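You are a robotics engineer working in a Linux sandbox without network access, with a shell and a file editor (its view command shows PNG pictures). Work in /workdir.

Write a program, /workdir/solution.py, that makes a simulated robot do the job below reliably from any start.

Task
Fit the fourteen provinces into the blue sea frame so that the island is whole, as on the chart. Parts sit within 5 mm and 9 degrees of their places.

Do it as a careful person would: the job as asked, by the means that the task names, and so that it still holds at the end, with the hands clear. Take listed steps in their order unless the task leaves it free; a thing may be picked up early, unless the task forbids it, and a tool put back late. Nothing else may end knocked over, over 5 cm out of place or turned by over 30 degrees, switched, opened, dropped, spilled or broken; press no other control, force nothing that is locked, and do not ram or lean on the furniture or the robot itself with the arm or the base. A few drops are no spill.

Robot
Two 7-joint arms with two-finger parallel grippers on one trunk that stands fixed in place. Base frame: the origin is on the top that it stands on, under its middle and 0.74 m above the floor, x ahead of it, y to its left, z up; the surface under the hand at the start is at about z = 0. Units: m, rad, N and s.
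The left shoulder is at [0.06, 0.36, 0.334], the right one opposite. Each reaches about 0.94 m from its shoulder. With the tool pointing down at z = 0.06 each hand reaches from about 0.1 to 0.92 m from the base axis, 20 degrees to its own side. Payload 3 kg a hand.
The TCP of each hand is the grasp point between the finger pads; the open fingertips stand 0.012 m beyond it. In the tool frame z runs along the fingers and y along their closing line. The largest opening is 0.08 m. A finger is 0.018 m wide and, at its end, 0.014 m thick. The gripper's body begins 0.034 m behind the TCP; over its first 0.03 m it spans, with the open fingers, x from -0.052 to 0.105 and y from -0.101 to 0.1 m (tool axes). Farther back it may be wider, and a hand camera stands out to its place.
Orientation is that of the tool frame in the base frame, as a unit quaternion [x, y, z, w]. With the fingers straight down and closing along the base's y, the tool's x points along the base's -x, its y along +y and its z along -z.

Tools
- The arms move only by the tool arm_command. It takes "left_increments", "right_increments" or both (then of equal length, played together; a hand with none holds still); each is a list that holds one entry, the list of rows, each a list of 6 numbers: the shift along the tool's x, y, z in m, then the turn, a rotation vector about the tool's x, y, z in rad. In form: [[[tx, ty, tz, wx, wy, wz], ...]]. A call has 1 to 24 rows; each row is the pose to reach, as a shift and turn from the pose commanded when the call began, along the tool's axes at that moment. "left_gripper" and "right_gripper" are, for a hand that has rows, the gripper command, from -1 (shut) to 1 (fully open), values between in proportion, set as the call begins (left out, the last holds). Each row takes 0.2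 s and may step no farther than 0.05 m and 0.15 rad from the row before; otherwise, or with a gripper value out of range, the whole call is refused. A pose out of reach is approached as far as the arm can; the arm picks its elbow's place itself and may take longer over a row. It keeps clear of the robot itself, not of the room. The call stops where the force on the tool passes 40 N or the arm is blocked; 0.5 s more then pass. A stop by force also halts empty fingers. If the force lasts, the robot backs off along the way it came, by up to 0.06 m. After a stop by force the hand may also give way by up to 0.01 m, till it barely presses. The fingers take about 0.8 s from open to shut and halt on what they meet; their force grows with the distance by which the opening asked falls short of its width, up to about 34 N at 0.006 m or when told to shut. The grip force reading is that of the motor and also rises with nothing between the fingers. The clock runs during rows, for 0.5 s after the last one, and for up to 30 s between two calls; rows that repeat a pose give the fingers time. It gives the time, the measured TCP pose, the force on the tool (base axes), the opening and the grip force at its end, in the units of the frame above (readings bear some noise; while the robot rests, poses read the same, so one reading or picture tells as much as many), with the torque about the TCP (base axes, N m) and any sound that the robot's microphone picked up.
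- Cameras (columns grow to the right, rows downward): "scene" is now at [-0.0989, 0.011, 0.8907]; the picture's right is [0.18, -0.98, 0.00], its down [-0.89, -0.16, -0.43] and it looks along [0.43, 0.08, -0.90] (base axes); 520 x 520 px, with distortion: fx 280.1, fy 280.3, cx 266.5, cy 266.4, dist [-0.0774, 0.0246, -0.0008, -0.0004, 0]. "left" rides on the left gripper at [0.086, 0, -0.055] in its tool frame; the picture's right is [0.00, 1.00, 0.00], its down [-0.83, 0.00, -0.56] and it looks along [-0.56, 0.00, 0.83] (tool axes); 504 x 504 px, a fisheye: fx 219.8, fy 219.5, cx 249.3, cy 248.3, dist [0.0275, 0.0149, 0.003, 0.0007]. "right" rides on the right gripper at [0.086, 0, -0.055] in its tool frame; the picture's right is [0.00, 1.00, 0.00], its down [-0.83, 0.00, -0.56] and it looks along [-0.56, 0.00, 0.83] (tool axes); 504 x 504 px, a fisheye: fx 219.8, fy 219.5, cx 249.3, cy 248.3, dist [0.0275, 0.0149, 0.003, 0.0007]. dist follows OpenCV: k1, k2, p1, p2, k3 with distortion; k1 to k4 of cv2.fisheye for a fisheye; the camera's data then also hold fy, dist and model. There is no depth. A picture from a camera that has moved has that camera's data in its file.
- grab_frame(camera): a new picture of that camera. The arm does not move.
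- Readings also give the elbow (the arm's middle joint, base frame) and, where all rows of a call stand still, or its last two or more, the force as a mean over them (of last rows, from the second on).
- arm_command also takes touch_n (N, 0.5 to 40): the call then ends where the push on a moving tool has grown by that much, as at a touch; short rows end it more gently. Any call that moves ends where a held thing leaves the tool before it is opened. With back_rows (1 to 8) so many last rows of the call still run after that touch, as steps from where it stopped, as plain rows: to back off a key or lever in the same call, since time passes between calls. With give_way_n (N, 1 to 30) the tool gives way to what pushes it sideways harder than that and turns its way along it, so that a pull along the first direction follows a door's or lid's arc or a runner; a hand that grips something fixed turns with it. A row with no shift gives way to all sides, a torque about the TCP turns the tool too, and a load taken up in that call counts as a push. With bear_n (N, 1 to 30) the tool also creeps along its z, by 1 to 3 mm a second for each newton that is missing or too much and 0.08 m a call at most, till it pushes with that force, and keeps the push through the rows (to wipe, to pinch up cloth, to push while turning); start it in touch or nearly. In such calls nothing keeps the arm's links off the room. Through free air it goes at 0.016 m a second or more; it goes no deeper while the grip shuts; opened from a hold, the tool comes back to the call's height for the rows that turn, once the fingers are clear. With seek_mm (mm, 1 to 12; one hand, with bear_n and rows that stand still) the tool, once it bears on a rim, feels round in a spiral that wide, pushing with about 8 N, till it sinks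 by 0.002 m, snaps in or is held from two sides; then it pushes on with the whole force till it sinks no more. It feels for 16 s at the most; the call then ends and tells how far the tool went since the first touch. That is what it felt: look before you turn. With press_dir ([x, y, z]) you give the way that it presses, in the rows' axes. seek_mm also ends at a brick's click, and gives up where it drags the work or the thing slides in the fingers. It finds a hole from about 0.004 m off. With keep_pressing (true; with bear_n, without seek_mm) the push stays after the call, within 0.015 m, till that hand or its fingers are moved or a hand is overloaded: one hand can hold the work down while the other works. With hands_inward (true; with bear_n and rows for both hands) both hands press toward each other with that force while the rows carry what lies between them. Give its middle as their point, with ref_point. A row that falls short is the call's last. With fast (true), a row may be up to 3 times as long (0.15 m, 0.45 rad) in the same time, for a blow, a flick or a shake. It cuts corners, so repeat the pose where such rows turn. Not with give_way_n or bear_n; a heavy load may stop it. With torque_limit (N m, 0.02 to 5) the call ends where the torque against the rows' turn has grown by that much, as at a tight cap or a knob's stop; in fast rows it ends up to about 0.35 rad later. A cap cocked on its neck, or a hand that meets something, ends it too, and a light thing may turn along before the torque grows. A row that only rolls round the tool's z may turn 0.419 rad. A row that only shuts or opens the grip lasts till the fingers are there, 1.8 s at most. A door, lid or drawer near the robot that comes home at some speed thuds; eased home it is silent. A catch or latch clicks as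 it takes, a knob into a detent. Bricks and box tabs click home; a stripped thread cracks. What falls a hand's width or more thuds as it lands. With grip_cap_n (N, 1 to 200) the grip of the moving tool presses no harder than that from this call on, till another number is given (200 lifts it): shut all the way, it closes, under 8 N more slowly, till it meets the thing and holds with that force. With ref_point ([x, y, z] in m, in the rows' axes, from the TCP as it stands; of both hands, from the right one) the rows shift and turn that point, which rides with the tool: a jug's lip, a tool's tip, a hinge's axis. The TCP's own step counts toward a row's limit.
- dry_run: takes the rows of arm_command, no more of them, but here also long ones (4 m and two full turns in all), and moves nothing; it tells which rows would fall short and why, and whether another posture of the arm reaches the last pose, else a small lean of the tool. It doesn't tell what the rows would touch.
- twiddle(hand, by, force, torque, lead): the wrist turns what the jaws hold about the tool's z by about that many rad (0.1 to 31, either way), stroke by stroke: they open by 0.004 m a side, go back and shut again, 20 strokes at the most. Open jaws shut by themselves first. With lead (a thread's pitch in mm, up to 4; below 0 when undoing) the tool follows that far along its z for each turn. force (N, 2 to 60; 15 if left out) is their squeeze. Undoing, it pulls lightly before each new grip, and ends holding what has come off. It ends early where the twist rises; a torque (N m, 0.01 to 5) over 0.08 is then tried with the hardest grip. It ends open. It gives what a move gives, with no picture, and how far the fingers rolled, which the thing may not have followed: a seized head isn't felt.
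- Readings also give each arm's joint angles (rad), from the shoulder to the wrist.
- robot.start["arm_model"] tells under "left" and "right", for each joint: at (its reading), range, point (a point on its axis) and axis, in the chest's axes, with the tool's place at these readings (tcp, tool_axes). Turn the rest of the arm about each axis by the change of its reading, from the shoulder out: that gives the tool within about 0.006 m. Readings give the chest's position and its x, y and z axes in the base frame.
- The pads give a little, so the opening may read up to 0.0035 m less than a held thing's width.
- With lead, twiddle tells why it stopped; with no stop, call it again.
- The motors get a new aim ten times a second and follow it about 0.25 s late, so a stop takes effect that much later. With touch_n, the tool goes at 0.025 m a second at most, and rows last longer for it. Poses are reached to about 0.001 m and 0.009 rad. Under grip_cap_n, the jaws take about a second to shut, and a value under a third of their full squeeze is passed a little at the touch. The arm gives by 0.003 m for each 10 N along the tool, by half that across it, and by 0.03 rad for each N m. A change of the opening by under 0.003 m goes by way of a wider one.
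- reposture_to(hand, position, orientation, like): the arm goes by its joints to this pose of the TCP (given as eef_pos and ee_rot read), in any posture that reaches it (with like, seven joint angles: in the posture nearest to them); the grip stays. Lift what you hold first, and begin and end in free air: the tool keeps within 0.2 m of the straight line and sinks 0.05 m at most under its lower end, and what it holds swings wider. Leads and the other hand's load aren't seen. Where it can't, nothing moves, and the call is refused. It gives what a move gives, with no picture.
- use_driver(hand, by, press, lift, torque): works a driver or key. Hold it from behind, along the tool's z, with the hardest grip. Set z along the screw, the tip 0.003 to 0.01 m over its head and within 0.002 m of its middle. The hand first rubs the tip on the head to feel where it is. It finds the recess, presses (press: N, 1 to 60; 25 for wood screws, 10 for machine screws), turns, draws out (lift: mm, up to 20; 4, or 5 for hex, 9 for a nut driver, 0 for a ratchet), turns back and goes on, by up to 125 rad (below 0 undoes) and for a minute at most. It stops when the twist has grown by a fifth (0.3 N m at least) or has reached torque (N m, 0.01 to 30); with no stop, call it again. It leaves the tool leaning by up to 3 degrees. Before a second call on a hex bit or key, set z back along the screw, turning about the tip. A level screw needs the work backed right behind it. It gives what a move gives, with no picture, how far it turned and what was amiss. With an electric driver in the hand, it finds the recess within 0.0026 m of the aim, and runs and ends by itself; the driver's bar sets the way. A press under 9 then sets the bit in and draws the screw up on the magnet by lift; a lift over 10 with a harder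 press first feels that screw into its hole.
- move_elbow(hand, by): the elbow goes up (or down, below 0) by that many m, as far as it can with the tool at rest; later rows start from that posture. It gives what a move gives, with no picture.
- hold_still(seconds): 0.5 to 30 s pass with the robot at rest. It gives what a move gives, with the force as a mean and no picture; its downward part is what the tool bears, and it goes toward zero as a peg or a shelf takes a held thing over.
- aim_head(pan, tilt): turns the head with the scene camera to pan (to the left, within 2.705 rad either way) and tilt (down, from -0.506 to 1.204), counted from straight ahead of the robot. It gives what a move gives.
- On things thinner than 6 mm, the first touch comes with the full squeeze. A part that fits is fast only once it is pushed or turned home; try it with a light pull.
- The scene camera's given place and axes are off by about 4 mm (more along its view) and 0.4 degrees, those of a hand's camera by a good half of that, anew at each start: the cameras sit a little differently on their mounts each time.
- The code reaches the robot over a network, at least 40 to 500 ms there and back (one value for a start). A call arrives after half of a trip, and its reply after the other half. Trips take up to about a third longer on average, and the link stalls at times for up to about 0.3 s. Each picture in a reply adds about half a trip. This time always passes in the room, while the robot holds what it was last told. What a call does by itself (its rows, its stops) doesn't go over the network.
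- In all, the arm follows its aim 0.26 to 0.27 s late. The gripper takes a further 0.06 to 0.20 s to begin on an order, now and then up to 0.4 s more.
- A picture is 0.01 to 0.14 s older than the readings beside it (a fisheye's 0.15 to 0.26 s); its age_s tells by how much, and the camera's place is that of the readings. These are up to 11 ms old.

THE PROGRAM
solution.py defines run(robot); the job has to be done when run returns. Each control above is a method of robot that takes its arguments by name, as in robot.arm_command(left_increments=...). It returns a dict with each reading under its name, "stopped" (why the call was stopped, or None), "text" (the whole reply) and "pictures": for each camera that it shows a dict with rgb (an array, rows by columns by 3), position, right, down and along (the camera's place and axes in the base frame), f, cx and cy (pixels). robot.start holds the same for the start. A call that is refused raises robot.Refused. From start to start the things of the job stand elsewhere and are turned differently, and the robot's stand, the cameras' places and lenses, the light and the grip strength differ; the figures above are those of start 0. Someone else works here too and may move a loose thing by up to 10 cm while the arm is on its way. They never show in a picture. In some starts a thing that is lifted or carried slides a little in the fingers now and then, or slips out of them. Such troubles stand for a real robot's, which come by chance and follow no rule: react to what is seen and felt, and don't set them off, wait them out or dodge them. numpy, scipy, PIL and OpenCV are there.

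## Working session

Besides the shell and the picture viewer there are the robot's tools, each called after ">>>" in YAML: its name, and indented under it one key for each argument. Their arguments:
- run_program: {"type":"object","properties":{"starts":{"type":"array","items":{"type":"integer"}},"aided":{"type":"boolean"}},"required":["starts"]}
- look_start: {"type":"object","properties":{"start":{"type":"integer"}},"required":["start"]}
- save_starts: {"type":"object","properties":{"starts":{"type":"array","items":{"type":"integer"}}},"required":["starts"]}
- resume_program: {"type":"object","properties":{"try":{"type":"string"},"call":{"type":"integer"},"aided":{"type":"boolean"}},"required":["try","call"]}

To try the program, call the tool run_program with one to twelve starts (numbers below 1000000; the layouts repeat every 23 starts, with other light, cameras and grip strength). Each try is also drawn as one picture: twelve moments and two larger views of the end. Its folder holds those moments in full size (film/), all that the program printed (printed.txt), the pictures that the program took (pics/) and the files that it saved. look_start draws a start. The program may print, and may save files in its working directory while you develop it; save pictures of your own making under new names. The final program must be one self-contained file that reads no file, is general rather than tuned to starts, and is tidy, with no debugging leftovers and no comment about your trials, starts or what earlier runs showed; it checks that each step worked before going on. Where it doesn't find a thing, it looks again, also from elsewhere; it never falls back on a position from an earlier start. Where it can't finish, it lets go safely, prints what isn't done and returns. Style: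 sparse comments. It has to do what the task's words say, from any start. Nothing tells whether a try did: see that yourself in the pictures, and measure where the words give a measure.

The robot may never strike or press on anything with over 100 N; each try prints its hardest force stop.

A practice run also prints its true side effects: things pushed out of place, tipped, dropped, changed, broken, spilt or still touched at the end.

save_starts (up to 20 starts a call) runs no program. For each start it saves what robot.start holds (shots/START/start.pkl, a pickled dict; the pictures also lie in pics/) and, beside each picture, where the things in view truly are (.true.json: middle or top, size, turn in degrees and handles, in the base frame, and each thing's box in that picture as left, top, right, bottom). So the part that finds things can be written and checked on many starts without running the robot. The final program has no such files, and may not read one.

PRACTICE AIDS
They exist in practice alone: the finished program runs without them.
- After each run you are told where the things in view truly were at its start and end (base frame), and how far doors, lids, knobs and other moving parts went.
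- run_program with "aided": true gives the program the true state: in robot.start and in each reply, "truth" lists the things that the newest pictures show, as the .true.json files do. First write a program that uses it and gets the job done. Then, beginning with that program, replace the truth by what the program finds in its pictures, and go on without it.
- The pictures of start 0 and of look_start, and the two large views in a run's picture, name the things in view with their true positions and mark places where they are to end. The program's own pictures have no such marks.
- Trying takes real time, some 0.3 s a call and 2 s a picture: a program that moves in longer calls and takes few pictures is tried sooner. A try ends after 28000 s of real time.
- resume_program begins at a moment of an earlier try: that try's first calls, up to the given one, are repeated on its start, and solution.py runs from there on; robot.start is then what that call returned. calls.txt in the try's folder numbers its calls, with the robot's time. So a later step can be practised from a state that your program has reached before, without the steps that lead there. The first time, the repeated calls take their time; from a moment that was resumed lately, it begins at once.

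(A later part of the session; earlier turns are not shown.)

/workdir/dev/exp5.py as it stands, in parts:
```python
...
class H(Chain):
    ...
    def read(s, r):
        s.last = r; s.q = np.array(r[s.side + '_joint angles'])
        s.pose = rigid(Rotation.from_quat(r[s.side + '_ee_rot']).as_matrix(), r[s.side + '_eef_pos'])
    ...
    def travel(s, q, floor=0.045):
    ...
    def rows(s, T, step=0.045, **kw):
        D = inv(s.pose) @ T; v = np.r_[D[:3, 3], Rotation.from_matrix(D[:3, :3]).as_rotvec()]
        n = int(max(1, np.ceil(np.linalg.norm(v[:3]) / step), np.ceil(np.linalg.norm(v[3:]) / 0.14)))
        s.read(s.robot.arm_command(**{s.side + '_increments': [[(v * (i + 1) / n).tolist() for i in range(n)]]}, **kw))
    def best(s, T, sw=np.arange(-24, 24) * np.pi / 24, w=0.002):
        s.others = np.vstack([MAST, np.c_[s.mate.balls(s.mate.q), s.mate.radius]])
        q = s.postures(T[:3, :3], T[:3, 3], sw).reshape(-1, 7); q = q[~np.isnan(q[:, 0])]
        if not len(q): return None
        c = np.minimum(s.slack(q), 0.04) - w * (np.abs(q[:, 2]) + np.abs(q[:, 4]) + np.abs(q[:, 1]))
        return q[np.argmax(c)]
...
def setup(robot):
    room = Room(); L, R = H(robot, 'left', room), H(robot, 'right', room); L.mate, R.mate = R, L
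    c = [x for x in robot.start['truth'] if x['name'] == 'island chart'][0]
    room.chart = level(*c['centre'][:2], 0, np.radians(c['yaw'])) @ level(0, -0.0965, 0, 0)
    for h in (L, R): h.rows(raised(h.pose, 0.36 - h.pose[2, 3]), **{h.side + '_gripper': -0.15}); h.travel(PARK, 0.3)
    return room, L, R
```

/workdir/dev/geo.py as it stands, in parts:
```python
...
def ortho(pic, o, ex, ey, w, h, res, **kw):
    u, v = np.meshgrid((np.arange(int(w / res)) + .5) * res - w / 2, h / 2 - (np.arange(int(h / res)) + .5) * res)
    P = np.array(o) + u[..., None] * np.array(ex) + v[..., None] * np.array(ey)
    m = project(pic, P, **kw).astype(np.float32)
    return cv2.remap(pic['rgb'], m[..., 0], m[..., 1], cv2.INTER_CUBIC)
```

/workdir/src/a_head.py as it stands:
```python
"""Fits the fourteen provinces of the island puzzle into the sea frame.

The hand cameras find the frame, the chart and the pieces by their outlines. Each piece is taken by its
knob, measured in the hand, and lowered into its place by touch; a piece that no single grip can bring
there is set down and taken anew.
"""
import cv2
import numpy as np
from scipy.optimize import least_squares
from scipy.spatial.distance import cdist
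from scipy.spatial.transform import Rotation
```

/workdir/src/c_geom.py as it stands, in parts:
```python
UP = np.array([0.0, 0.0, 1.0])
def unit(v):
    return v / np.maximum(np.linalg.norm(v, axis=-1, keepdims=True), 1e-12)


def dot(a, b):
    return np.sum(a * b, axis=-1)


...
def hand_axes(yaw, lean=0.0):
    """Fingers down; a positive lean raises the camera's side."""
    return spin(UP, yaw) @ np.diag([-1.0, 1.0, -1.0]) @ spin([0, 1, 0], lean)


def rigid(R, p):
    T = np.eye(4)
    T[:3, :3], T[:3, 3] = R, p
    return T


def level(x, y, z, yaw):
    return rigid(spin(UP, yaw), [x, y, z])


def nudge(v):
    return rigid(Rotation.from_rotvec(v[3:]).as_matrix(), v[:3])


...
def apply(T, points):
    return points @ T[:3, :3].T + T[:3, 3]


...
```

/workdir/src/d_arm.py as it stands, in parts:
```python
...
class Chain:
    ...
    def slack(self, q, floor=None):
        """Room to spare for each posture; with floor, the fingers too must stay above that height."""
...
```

View /workdir/dev/m0.png

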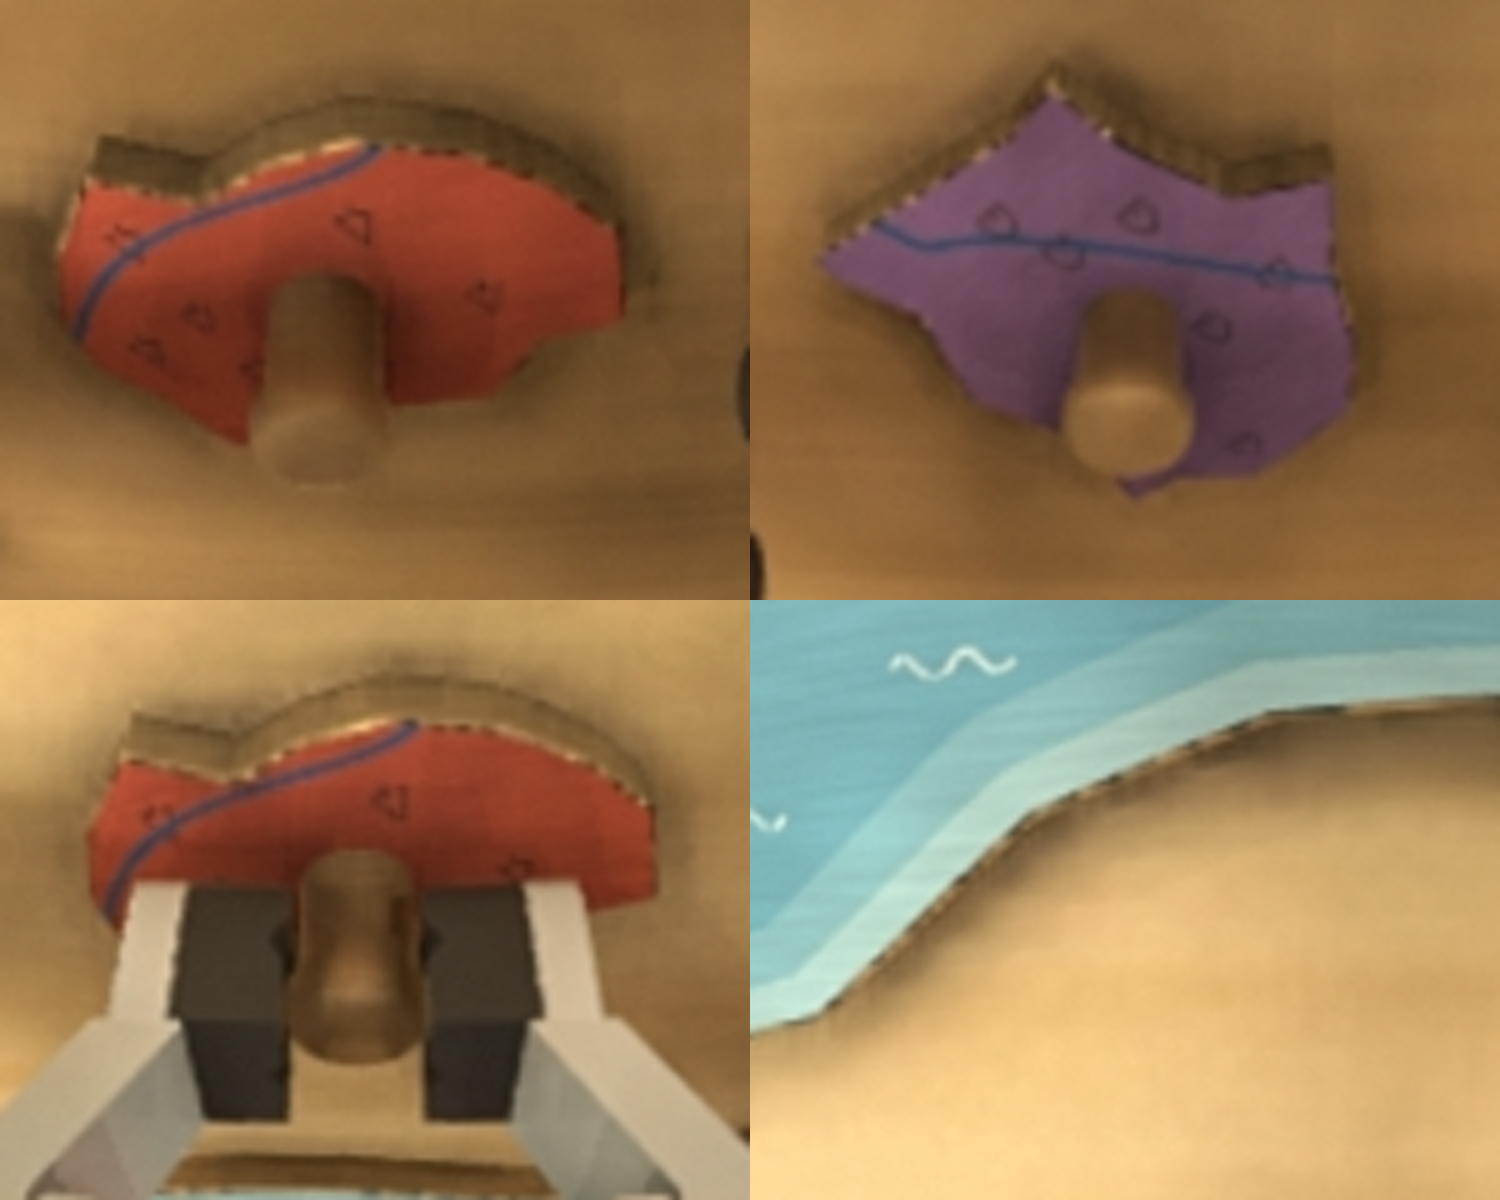

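```bash
cd /workdir; cat > dev/exp6.py <<'E'
def run(robot):
    room, L, R = setup(robot)
    truth = {}
    log = []
    def snap(h, tag):
        h.read(robot.hold_still(seconds=0.5))
        r = robot.grab_frame(camera=h.side)
        for x in r.get('truth') or []: truth[(x['name'], tuple(x['size']))] = x
        log.append(dict(pic=r['pictures'][h.side], side=h.side, pose=h.pose, tag=tag, truth=r.get('truth')))
    def view(h, T, tag):
        q = h.best(T)
        if q is None or h.slack(q[None], 0.036)[0] < 0.004: print('skip', tag); return False
        if h.travel(q, 0.036): snap(h, tag); return True
    for x in robot.start['truth']: truth[(x['name'], tuple(x['size']))] = x
    L.rows(L.pose, left_gripper=1.0)
    f = [x for x in truth.values() if x['name'] == 'blue sea frame'][0]
    F = np.array(f['centre']) * [1, 1, 0]
    cam = np.array([0.086, 0, -0.055])
    def at(c, yaw, lean=0.0):
        Rm = hand_axes(yaw, lean); return rigid(Rm, np.array(c) - Rm @ cam)
    for yaw in (0, 1.57, 3.14, -1.57):
        u = np.array([np.cos(yaw), np.sin(yaw), 0])
        for back, z, lean in ((0.0, 0.2, 0.5), (0.05, 0.15, 0.2), (0.08, 0.115, 0)):
            view(L, at(F - back * u + [0, 0, z], yaw, lean), ('frame', yaw, back, z, lean))
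    for dx, dy in ((0.04, 0.08), (0.04, -0.08), (-0.04, -0.08), (-0.04, 0.08), (-0.05, 0)):
        view(L, at(F + [dx, dy, 0.11], 0, 0), ('frame', dx, dy))
    c = [x for x in truth.values() if x['name'] == 'island chart'][0]
    foot = np.array([c['centre'][0] - 0.0965, c['centre'][1], 0]); up = np.array([np.cos(1.065), 0, np.sin(1.065)]); n = np.array([-up[2], 0, up[0]])
    for s, y, d in ((0.14, 0, 0.22), (0.1, 0.09, 0.16), (0.1, 0, 0.16), (0.1, -0.09, 0.16), (0.18, -0.09, 0.16), (0.18, 0, 0.16), (0.18, 0.09, 0.16)):
        for lean in (-0.35, -0.2, 0, -0.5):
            if view(L, at(foot + s * up + d * n + [0, y, 0], 0, lean), ('chart', s, y, d, lean)): break
    ps = sorted([x for x in truth.values() if 'province' in x['name']], key=lambda x: np.arctan2(x['centre'][1] - 0.1, x['centre'][0] - 0.3))
    print(len(ps))
    for x in ps:
        n = 0; C = np.array(x['centre']) * [1, 1, 0]
        for yaw in (0, 1.57, -1.57, 3.14, 0.8, -0.8, 2.4, -2.4):
            u = np.array([np.cos(yaw), np.sin(yaw), 0])
            if n < 4 and view(L, at(C - 0.01 * u + [0, 0, 0.107], yaw), ('piece', x['name'], tuple(x['size']), yaw)): n += 1
    pickle.dump(log, open('log.pkl', 'wb'))
E
cat src/a_head.py src/c_geom.py src/d_arm.py dev/exp5.py dev/exp6.py > solution.py
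```

```text
(no output)
```

>>> run_program:
  starts: [0]
  aided: true

```text
start 0: the program ran to its end; ended at 481 s after 314 calls; force stops 0; side effects: none; picture: runs/009_start0/film.png
truly, at the start (base frame, m): blue sea frame middle [0.337, 0.09, 0.009], turned -90.0 degrees; yellow province piece middle [0.228, 0.284, 0.014], turned -177.0 degrees; green province piece middle [0.518, 0.516, 0.014], turned -78.0 degrees; pink province piece middle [0.543, -0.209, 0.014], turned 102.0 degrees; orange province piece middle [0.116, 0.044, 0.014], turned -129.0 degrees; purple province piece middle [0.49, 0.114, 0.014], turned 157.0 degrees; red province piece middle [0.442, 0.288, 0.014], turned -69.0 degrees; teal province piece middle [0.572, 0.387, 0.014], turned -130.0 degrees; yellow province piece middle [0.15, -0.12, 0.014], turned -112.0 degrees; green province piece middle [0.236, -0.263, 0.014], turned -82.0 degrees; pink province piece middle [0.235, 0.429, 0.014], turned -116.0 degrees; orange province piece middle [0.49, 0.198, 0.014], turned 90.0 degrees; red province piece middle [0.112, 0.22, 0.014], turned 35.0 degrees; purple province piece middle [0.434, -0.268, 0.014], turned -47.0 degrees; teal province piece middle [0.286, -0.108, 0.014], turned 176.0 degrees; island chart middle [0.641, 0.09, 0.133], turned -90.0 degrees
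truly, at the end (base frame, m): blue sea frame middle [0.337, 0.09, 0.009], turned -90.0 degrees; pink province piece middle [0.543, -0.209, 0.014], turned 102.0 degrees; orange province piece middle [0.116, 0.044, 0.014], turned -129.0 degrees; purple province piece middle [0.49, 0.114, 0.014], turned 157.0 degrees; yellow province piece middle [0.15, -0.12, 0.014], turned -112.0 degrees; green province piece middle [0.236, -0.263, 0.014], turned -82.0 degrees; pink province piece middle [0.235, 0.429, 0.014], turned -116.0 degrees; orange province piece middle [0.49, 0.198, 0.014], turned 90.0 degrees; red province piece middle [0.112, 0.22, 0.014], turned 35.0 degrees; purple province piece middle [0.434, -0.268, 0.014], turned -47.0 degrees; teal province piece middle [0.286, -0.108, 0.014], turned 176.0 degrees
range province piece', (0.064, 0.063, 0.027), 3.14)
skip ('piece', 'yellow province piece', (0.062, 0.06, 0.027), 1.57)
skip ('piece', 'yellow province piece', (0.062, 0.06, 0.027), 3.14)
skip ('piece', 'green province piece', (0.06, 0.064, 0.027), -1.57)
skip ('piece', 'green province piece', (0.06, 0.064, 0.027), 3.14)
skip ('piece', 'pink province piece', (0.07, 0.049, 0.027), 0)
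skip ('piece', 'pink province piece', (0.07, 0.049, 0.027), 1.57)
skip ('piece', 'pink province piece', (0.07, 0.049, 0.027), -1.57)
skip ('piece', 'pink province piece', (0.07, 0.049, 0.027), 0.8)
skip ('piece', 'pink province piece', (0.07, 0.049, 0.027), -0.8)
skip ('piece', 'purple province piece', (0.059, 0.053, 0.027), 0)
skip ('piece', 'purple province piece', (0.059, 0.053, 0.027), 1.57)
skip ('piece', 'purple province piece', (0.059, 0.053, 0.027), -1.57)
skip ('piece', 'purple province piece', (0.059, 0.053, 0.027), 0.8)
skip ('piece', 'purple province piece', (0.059, 0.053, 0.027), -0.8)
skip ('piece', 'orange province piece', (0.065, 0.051, 0.027), 0)
skip ('piece', 'orange province piece', (0.065, 0.051, 0.027), 1.57)
skip ('piece', 'orange province piece', (0.065, 0.051, 0.027), -1.57)
skip ('piece', 'orange province piece', (0.065, 0.051, 0.027), 0.8)
skip ('piece', 'orange province piece', (0.065, 0.051, 0.027), -0.8)
skip ('piece', 'teal province piece', (0.063, 0.062, 0.027), 0)
skip ('piece', 'teal province piece', (0.063, 0.062, 0.027), -1.57)
skip ('piece', 'teal province piece', (0.063, 0.062, 0.027), -0.8)
skip ('piece', 'pink province piece', (0.062, 0.054, 0.027), -1.57)
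skip ('piece', 'pink province piece', (0.062, 0.054, 0.027), 3.14)
skip ('piece', 'yellow province piece', (0.056, 0.051, 0.027), 1.57)
skip ('piece', 'yellow province piece', (0.056, 0.051, 0.027), 3.14)
skip ('piece', 'red province piece', (0.057, 0.053, 0.027), 1.57)
OTHER [ 1.14   0.219 -0.169  2.842 -0.198 -0.17   0.62 ] [ 0.937  0.23   0.215  2.812  0.586 -0.169 -0.009]
OTHER [ 1.322  0.234 -0.411  2.818 -1.034 -0.184  1.218] [ 0.784  0.241  0.578  2.808  1.079 -0.171 -0.503]
skip ('piece', 'red province piece', (0.057, 0.053, 0.027), 3.14)
skip ('piece', 'red province piece', (0.057, 0.053, 0.027), 0.8)
OTHER [ 1.005  0.24   0.079  2.826  0.001 -0.165 -0.045] [ 1.059  0.241 -0.017  2.824 -0.178 -0.168  0.098]
OTHER [ 0.756  0.246  0.482  2.859  0.997 -0.188 -0.735] [ 1.293  0.246 -0.513  2.845 -1.058 -0.169  0.92 ]
skip ('piece', 'red province piece', (0.057, 0.053, 0.027), 2.4)
```

```bash
cd /workdir; cat > dev/t1.py <<'E'
import sys; sys.path.insert(0,'dev')
from geo import *
L=pickle.load(open('runs/009_start0/log.pkl','rb'))
for i,d in enumerate(L): print(i,d['tag'],np.array(d['pic']['position']))
seen={}
for d in L:
    if d['tag'][0]=='piece': seen.setdefault(d['tag'][1:3],d)
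ims=[]
for k,d in seen.items():
    x=[t for t in d['truth'] if (t['name'],tuple(t['size']))==k][0]
    a=np.radians(x['yaw']); 
    ims.append(ortho(d['pic'],x['centre'][:2]+[0.007],[np.cos(a),np.sin(a),0],[-np.sin(a),np.cos(a),0],0.09,0.09,0.0003))
ims+= [ims[0]*0]*(15-len(ims))
m=np.vstack([np.hstack(ims[i*5:i*5+5]) for i in range(3)])
cv2.imwrite('dev/m0.png',m[...,::-1])
ims=[d['pic']['rgb'] for d in L if d['tag'][0]=='chart']; ims+=[ims[0]*0]*(9-len(ims))
cv2.imwrite('dev/m1.png',np.vstack([np.hstack(ims[i*3:i*3+3]) for i in range(3)])[...,::-1])
E
python3 dev/t1.py
```

```text
0 ('frame', 0, 0.0, 0.2, 0.5) [0.3372 0.091  0.1991]
1 ('frame', 0, 0.05, 0.15, 0.2) [0.2873 0.0896 0.1495]
2 ('frame', 0, 0.08, 0.115, 0) [0.2575 0.0896 0.1145]
3 ('frame', 1.57, 0.0, 0.2, 0.5) [0.3373 0.0899 0.1994]
4 ('frame', 1.57, 0.05, 0.15, 0.2) [0.3375 0.04   0.1499]
5 ('frame', 1.57, 0.08, 0.115, 0) [0.338  0.01   0.1149]
6 ('frame', 3.14, 0.0, 0.2, 0.5) [0.3373 0.0896 0.1996]
7 ('frame', 3.14, 0.05, 0.15, 0.2) [0.3872 0.0898 0.1489]
8 ('frame', 3.14, 0.08, 0.115, 0) [0.4172 0.0897 0.1148]
9 ('frame', -1.57, 0.0, 0.2, 0.5) [0.3375 0.0899 0.1989]
10 ('frame', -1.57, 0.05, 0.15, 0.2) [0.3373 0.1392 0.1496]
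11 ('frame', -1.57, 0.08, 0.115, 0) [0.3375 0.1694 0.1144]
12 ('frame', 0.04, 0.08) [0.3775 0.1696 0.1093]
13 ('frame', 0.04, -0.08) [0.3776 0.0095 0.1099]
14 ('frame', -0.04, -0.08) [0.2978 0.0098 0.1098]
15 ('frame', -0.04, 0.08) [0.2978 0.1687 0.1093]
16 ('frame', -0.05, 0) [0.2875 0.0898 0.1095]
17 ('chart', 0.14, 0, 0.22, -0.35) [0.42   0.0894 0.2291]
18 ('chart', 0.1, 0.09, 0.16, -0.35) [0.4537 0.1793 0.1647]
19 ('chart', 0.1, 0, 0.16, -0.35) [0.454  0.0909 0.1653]
20 ('chart', 0.1, -0.09, 0.16, -0.35) [0.4537 0.0008 0.1646]
21 ('chart', 0.18, -0.09, 0.16, -0.35) [ 0.4921 -0.0001  0.2352]
22 ('chart', 0.18, 0, 0.16, -0.35) [0.4927 0.0901 0.2351]
23 ('chart', 0.18, 0.09, 0.16, -0.35) [0.4928 0.1793 0.2345]
24 ('piece', 'orange province piece', (0.064, 0.063, 0.027), 0) [0.1064 0.043  0.1067]
25 ('piece', 'orange province piece', (0.064, 0.063, 0.027), 1.57) [0.1163 0.0349 0.1065]
26 ('piece', 'orange province piece', (0.064, 0.063, 0.027), 0.8) [0.1091 0.0371 0.1059]
27 ('piece', 'orange province piece', (0.064, 0.063, 0.027), -0.8) [0.1088 0.0509 0.1061]
28 ('piece', 'yellow province piece', (0.062, 0.06, 0.027), 0) [ 0.1398 -0.12    0.1058]
29 ('piece', 'yellow province piece', (0.062, 0.06, 0.027), -1.57) [ 0.15   -0.1102  0.1062]
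30 ('piece', 'yellow province piece', (0.062, 0.06, 0.027), 0.8) [ 0.1432 -0.1269  0.1058]
31 ('piece', 'yellow province piece', (0.062, 0.06, 0.027), -0.8) [ 0.1441 -0.1132  0.107 ]
32 ('piece', 'green province piece', (0.06, 0.064, 0.027), 0) [ 0.2264 -0.2632  0.1072]
33 ('piece', 'green province piece', (0.06, 0.064, 0.027), 1.57) [ 0.236  -0.2729  0.1063]
34 ('piece', 'green province piece', (0.06, 0.064, 0.027), 0.8) [ 0.2287 -0.2699  0.1064]
35 ('piece', 'green province piece', (0.06, 0.064, 0.027), -0.8) [ 0.229  -0.2567  0.1066]
36 ('piece', 'teal province piece', (0.044, 0.062, 0.027), 0) [ 0.2764 -0.1079  0.1065]
37 ('piece', 'teal province piece', (0.044, 0.062, 0.027), 1.57) [ 0.2861 -0.1177  0.1063]
38 ('piece', 'teal province piece', (0.044, 0.062, 0.027), -1.57) [ 0.2856 -0.0989  0.107 ]
39 ('piece', 'teal province piece', (0.044, 0.062, 0.027), 3.14) [ 0.2956 -0.1082  0.107 ]
40 ('piece', 'purple province piece', (0.055, 0.064, 0.027), 0) [ 0.4239 -0.2683  0.1066]
41 ('piece', 'purple province piece', (0.055, 0.064, 0.027), 1.57) [ 0.4331 -0.2775  0.1067]
42 ('piece', 'purple province piece', (0.055, 0.064, 0.027), -1.57) [ 0.434  -0.2591  0.1067]
43 ('piece', 'purple province piece', (0.055, 0.064, 0.027), 3.14) [ 0.4433 -0.2692  0.1071]
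44 ('piece', 'pink province piece', (0.07, 0.049, 0.027), 3.14) [ 0.5518 -0.2098  0.1069]
45 ('piece', 'pink province piece', (0.07, 0.049, 0.027), 2.4) [ 0.55   -0.2154  0.1066]
46 ('piece', 'pink province piece', (0.07, 0.049, 0.027), -2.4) [ 0.5503 -0.2028  0.1064]
47 ('piece', 'purple province piece', (0.059, 0.053, 0.027), 3.14) [0.4999 0.113  0.1069]
48 ('piece', 'purple province piece', (0.059, 0.053, 0.027), 2.4) [0.4977 0.1065 0.1066]
49 ('piece', 'purple province piece', (0.059, 0.053, 0.027), -2.4) [0.4973 0.1195 0.1066]
50 ('piece', 'orange province piece', (0.065, 0.051, 0.027), 3.14) [0.4995 0.197  0.1071]
51 ('piece', 'orange province piece', (0.065, 0.051, 0.027), 2.4) [0.4979 0.1903 0.1063]
52 ('piece', 'orange province piece', (0.065, 0.051, 0.027), -2.4) [0.4972 0.2037 0.1071]
53 ('piece', 'teal province piece', (0.063, 0.062, 0.027), 1.57) [0.5716 0.3772 0.1066]
54 ('piece', 'teal province piece', (0.063, 0.062, 0.027), 3.14) [0.5816 0.387  0.107 ]
55 ('piece', 'teal province piece', (0.063, 0.062, 0.027), 0.8) [0.5651 0.3796 0.1065]
56 ('piece', 'teal province piece', (0.063, 0.062, 0.027), 2.4) [0.5792 0.3807 0.1072]
57 ('piece', 'red province piece', (0.062, 0.049, 0.027), 0) [0.4331 0.2868 0.1067]
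58 ('piece', 'red province piece', (0.062, 0.049, 0.027), 1.57) [0.442  0.2777 0.1069]
59 ('piece', 'red province piece', (0.062, 0.049, 0.027), -1.57) [0.4423 0.297  0.1063]
60 ('piece', 'red province piece', (0.062, 0.049, 0.027), 3.14) [0.4522 0.2879 0.1062]
61 ('piece', 'green province piece', (0.059, 0.061, 0.027), 0) [0.5084 0.5154 0.1065]
62 ('piece', 'green province piece', (0.059, 0.061, 0.027), 1.57) [0.5184 0.5059 0.1065]
63 ('piece', 'green province piece', (0.059, 0.061, 0.027), -1.57) [0.518  0.5249 0.1066]
64 ('piece', 'green province piece', (0.059, 0.061, 0.027), 3.14) [0.5284 0.5156 0.1062]
65 ('piece', 'pink province piece', (0.062, 0.054, 0.027), 0) [0.2255 0.4287 0.1067]
66 ('piece', 'pink province piece', (0.062, 0.054, 0.027), 1.57) [0.2349 0.4191 0.1064]
67 ('piece', 'pink province piece', (0.062, 0.054, 0.027), 0.8) [0.2285 0.4214 0.1064]
68 ('piece', 'pink province piece', (0.062, 0.054, 0.027), -0.8) [0.2281 0.4352 0.1066]
69 ('piece', 'yellow province piece', (0.056, 0.051, 0.027), 0) [0.2189 0.2835 0.1066]
70 ('piece', 'yellow province piece', (0.056, 0.051, 0.027), -1.57) [0.228  0.2931 0.1069]
71 ('piece', 'yellow province piece', (0.056, 0.051, 0.027), 0.8) [0.2218 0.2766 0.1067]
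72 ('piece', 'yellow province piece', (0.056, 0.051, 0.027), -0.8) [0.2217 0.2905 0.1069]
73 ('piece', 'red province piece', (0.057, 0.053, 0.027), 0) [0.1025 0.2191 0.1066]
74 ('piece', 'red province piece', (0.057, 0.053, 0.027), -1.57) [0.1124 0.2289 0.1065]
75 ('piece', 'red province piece', (0.057, 0.053, 0.027), -0.8) [0.1056 0.2266 0.1069]
76 ('piece', 'red province piece', (0.057, 0.053, 0.027), -2.4) [0.1197 0.2261 0.1063]
```

View /workdir/dev/m0.png

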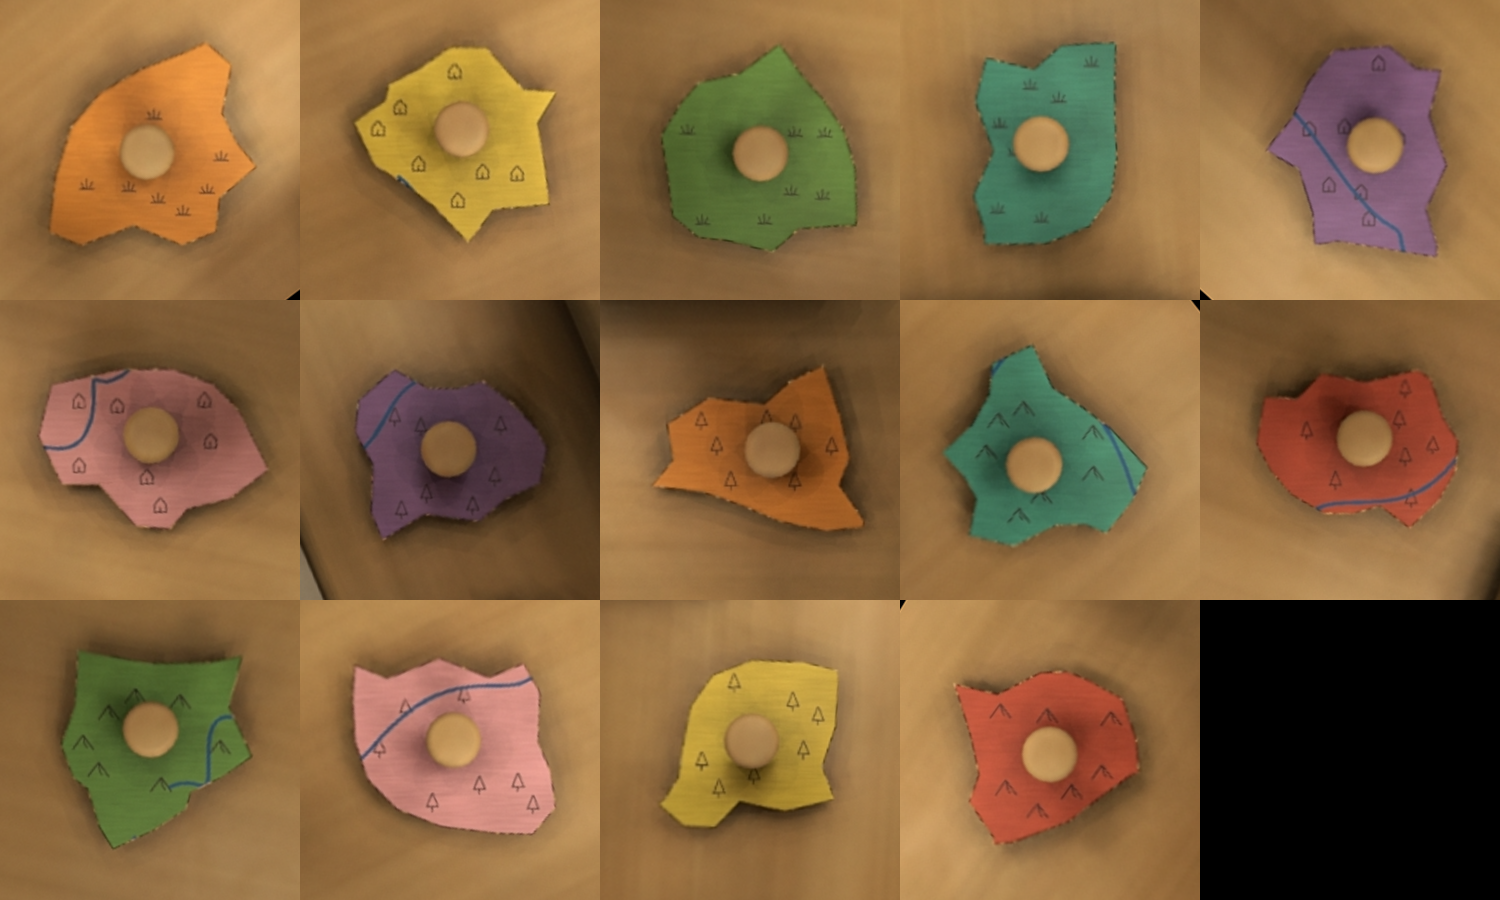

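View /workdir/dev/m1.png

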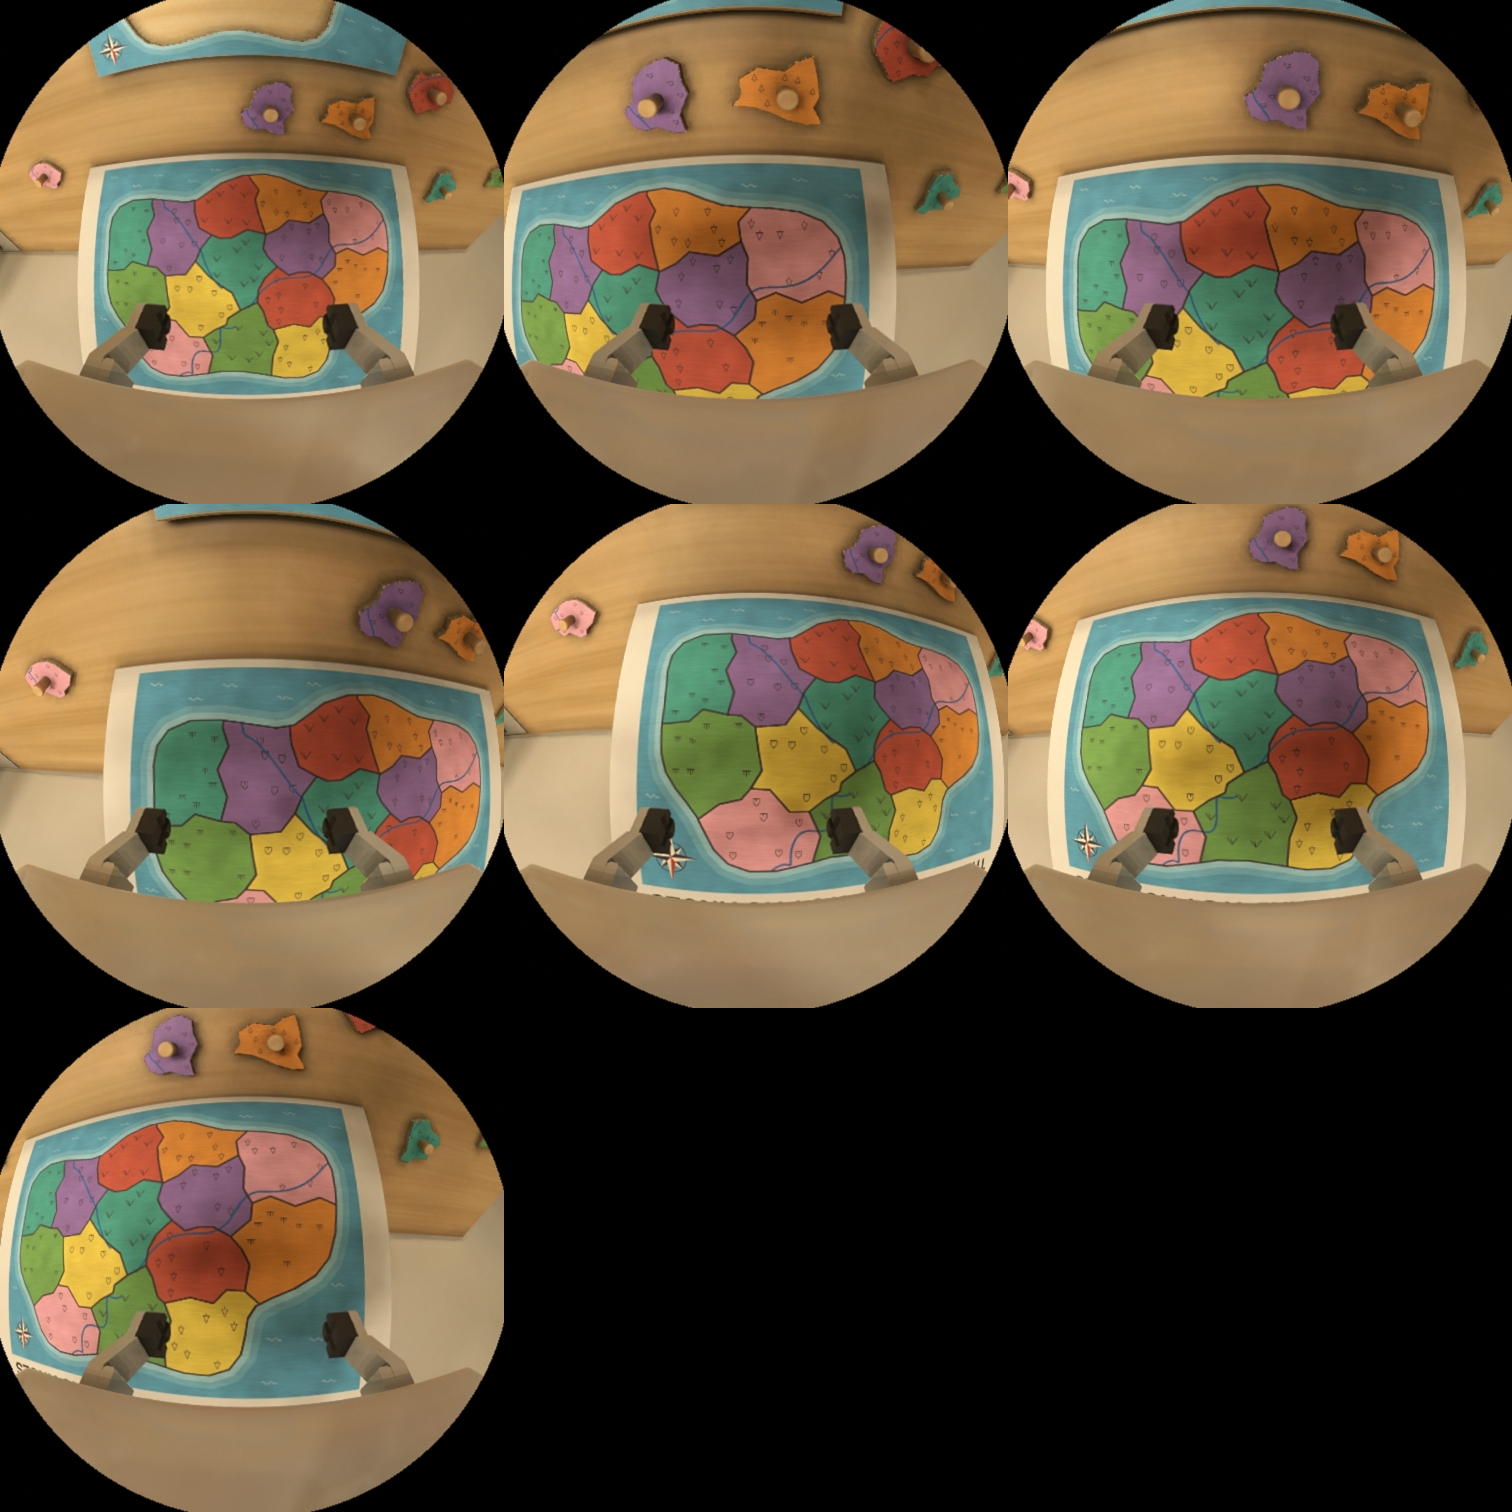

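```bash
cd /workdir; cat > dev/mb.py <<'E'
import sys; sys.path.insert(0,'dev')
exec(open('src/a_head.py').read()); exec(open('src/c_geom.py').read())
import pickle
np.set_printoptions(precision=4, suppress=True, linewidth=170)
class V:
    def __init__(s,pic):
        s.rgb=pic['rgb'].astype(np.float32); s.T=rigid(np.array([pic['right'],pic['down'],pic['along']]).T,pic['position'])
        s.f=np.array([pic['f'],pic['fy']]); s.c=np.array([pic['cx'],pic['cy']]); s.k=np.array(pic['dist'])
    def project(s,P,cal):
        T=s.T@nudge(cal[:6]); q=(P-T[:3,3])@T[:3,:3]
        r=np.hypot(q[...,0],q[...,1])+1e-12; t=np.arctan2(r,q[...,2]); t2=t*t; k=s.k
        g=t*(1+t2*(k[0]+cal[9]+t2*(k[1]+cal[11]+t2*(k[2]+t2*k[3]))))/r
        return q[...,:2]*g[...,None]*s.f*(1+cal[6]+np.array([0,cal[10]]))+s.c+cal[7:9]*100
    def at(s,px):
        px=px.astype(np.float32); return cv2.remap(s.rgb,px[...,0],px[...,1],cv2.INTER_CUBIC)
    def ortho(s,T,w,h,res,cal):
        u,v=np.meshgrid((np.arange(int(round(w/res)))+.5)*res-w/2,h/2-(np.arange(int(round(h/res)))+.5)*res)
        return s.at(s.project(apply(T,np.stack([u,v,0*u],-1)),cal))
def free(px):
    x,y=px[...,0],px[...,1]
    return (np.hypot(x-251.5,y-251.5)<247+0*x+10)&(y>5)&(x>5)&(x<498)&(y<352)&~((y>292)&(np.abs(np.abs(x-250)-115)<45))
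def samples(poly,step,skip=0.0012):
    I,Tt=[],[]
    for i in range(len(poly)):
        L=np.linalg.norm(poly[(i+1)%len(poly)]-poly[i]); n=max(1,int((L-2*skip)/step)+1)
        I+= [i]*n; Tt+=list(0.5+(np.arange(n)-(n-1)/2)*step/L)
    return np.array(I),np.array(Tt)
def pts(poly,I,Tt):
    a,b=poly[I],poly[(I+1)%len(poly)]; p=a+(b-a)*Tt[:,None]
    return np.c_[p,0*Tt],np.c_[unit(b-a),0*Tt]
def edge(v,P,Tn,cal,wood,reach=4):
    """paint lies to the left of the tangent"""
    px=v.project(P,cal); t=unit(v.project(P+Tn*1e-4,cal)-px); n=np.c_[-t[:,1],t[:,0]]
    o=v.project(P+np.cross(Tn,UP)*1e-4,cal)-px; n*=np.sign(dot(n,o))[:,None]
    s=np.arange(-reach-3,reach+3.01,0.25)
    prof=sum(v.at(px[:,None]+n[:,None]*s[:,None]+k*t[:,None]) for k in (-1,0,1))/3
    off=prof-(prof@wood)[...,None]*wood
    d=unit(off[:,:8].mean(1)); a=dot(off,d[:,None])
    g=a[:,:-8]-a[:,8:]; j=np.argmax(g[:,8:-8],1)+12; r=np.arange(len(P))
    hi=np.mean([a[r,j-k] for k in range(8,13)],0); lo=np.mean([a[r,j+k] for k in range(8,13)],0)
    w=(a[r[:,None],j[:,None]+np.arange(-8,9)]-lo[:,None])/np.maximum(hi-lo,1e-6)[:,None]
    w[:,[0,-1]]*=0.5
    pos=s[j]-2+w.sum(1)*0.25
    ok=(hi-lo>10)&(np.abs(lo)<0.5*hi)&(np.abs(pos-s[j])<0.8)&free(px)
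    return px+n*pos[:,None],n,ok
L=pickle.load(open('runs/009_start0/log.pkl','rb'))
for d in L: d['v']=V(d['pic'])
wood=unit(np.median(L[40]['pic']['rgb'][50:300,100:400].reshape(-1,3),0))
E
cat > dev/mb1.py <<'E'
exec(open('dev/mb.py').read())
cal=np.zeros(12)
F=level(0.337,0.09,0.018,-np.pi/2)
res=0.0003
o=L[0]['v'].ortho(F,0.30,0.22,res,cal)
off=o-(o@wood)[...,None]*wood
m=(off[...,2]>20).astype(np.uint8)
cs,h=cv2.findContours(m,cv2.RETR_CCOMP,cv2.CHAIN_APPROX_NONE)
cs=sorted(cs,key=cv2.contourArea)[::-1]
c=cv2.approxPolyDP(cs[1],1.6,True)[:,0]
print(len(c),cv2.contourArea(cs[0])*res**2)
coast=np.c_[(c[:,0]+.5)*res-0.15,0.11-(c[:,1]+.5)*res]
if cv2.contourArea(coast.astype(np.float32),True)>0: coast=coast[::-1]
np.save('dev/coast0.npy',coast)
im=np.clip(o,0,255).astype(np.uint8).copy()
for p in c: cv2.circle(im,tuple(map(int,p)),3,(255,0,0),1)
cv2.imwrite('dev/m0.png',cv2.resize(im[...,::-1],None,fx=1.5,fy=1.5))
E
python3 dev/mb1.py
```

```text
43 0.020964599999999996
```

View /workdir/dev/m0.png

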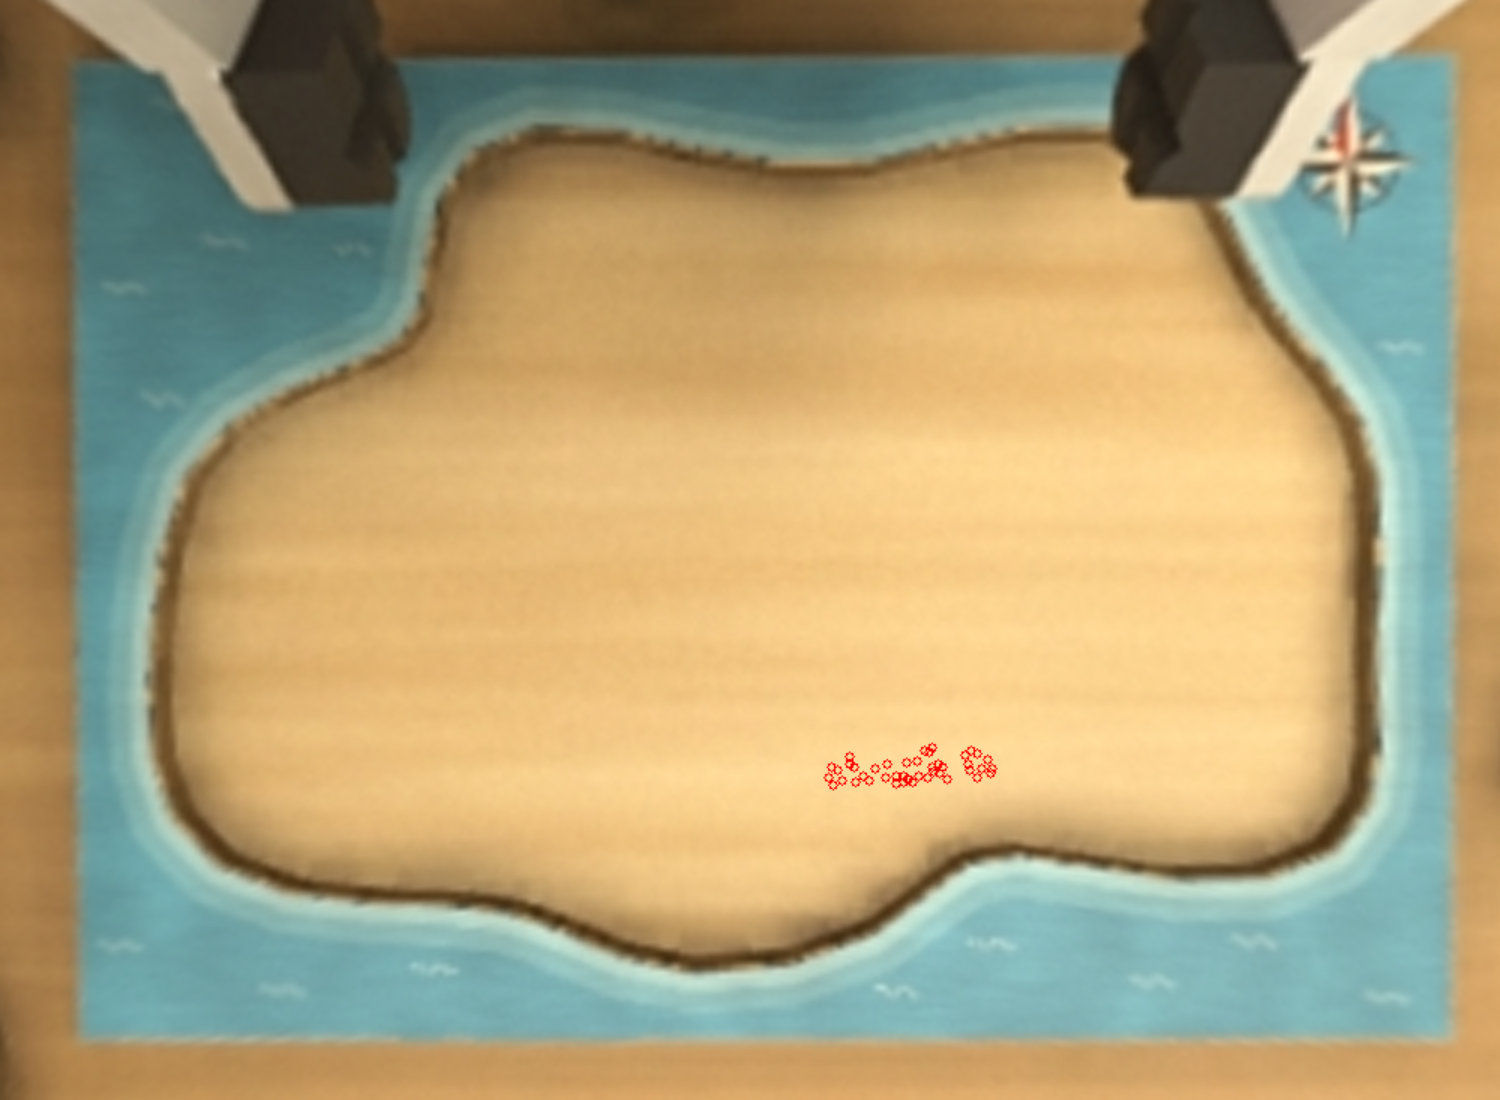

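```bash
cd /workdir; sed -i 's/o=L\[0\]/o=L[1]/; s/off\[...,2\]>20/off[...,2]>28/' dev/mb1.py; python3 dev/mb1.py
```

```text
30 0.01626786
```

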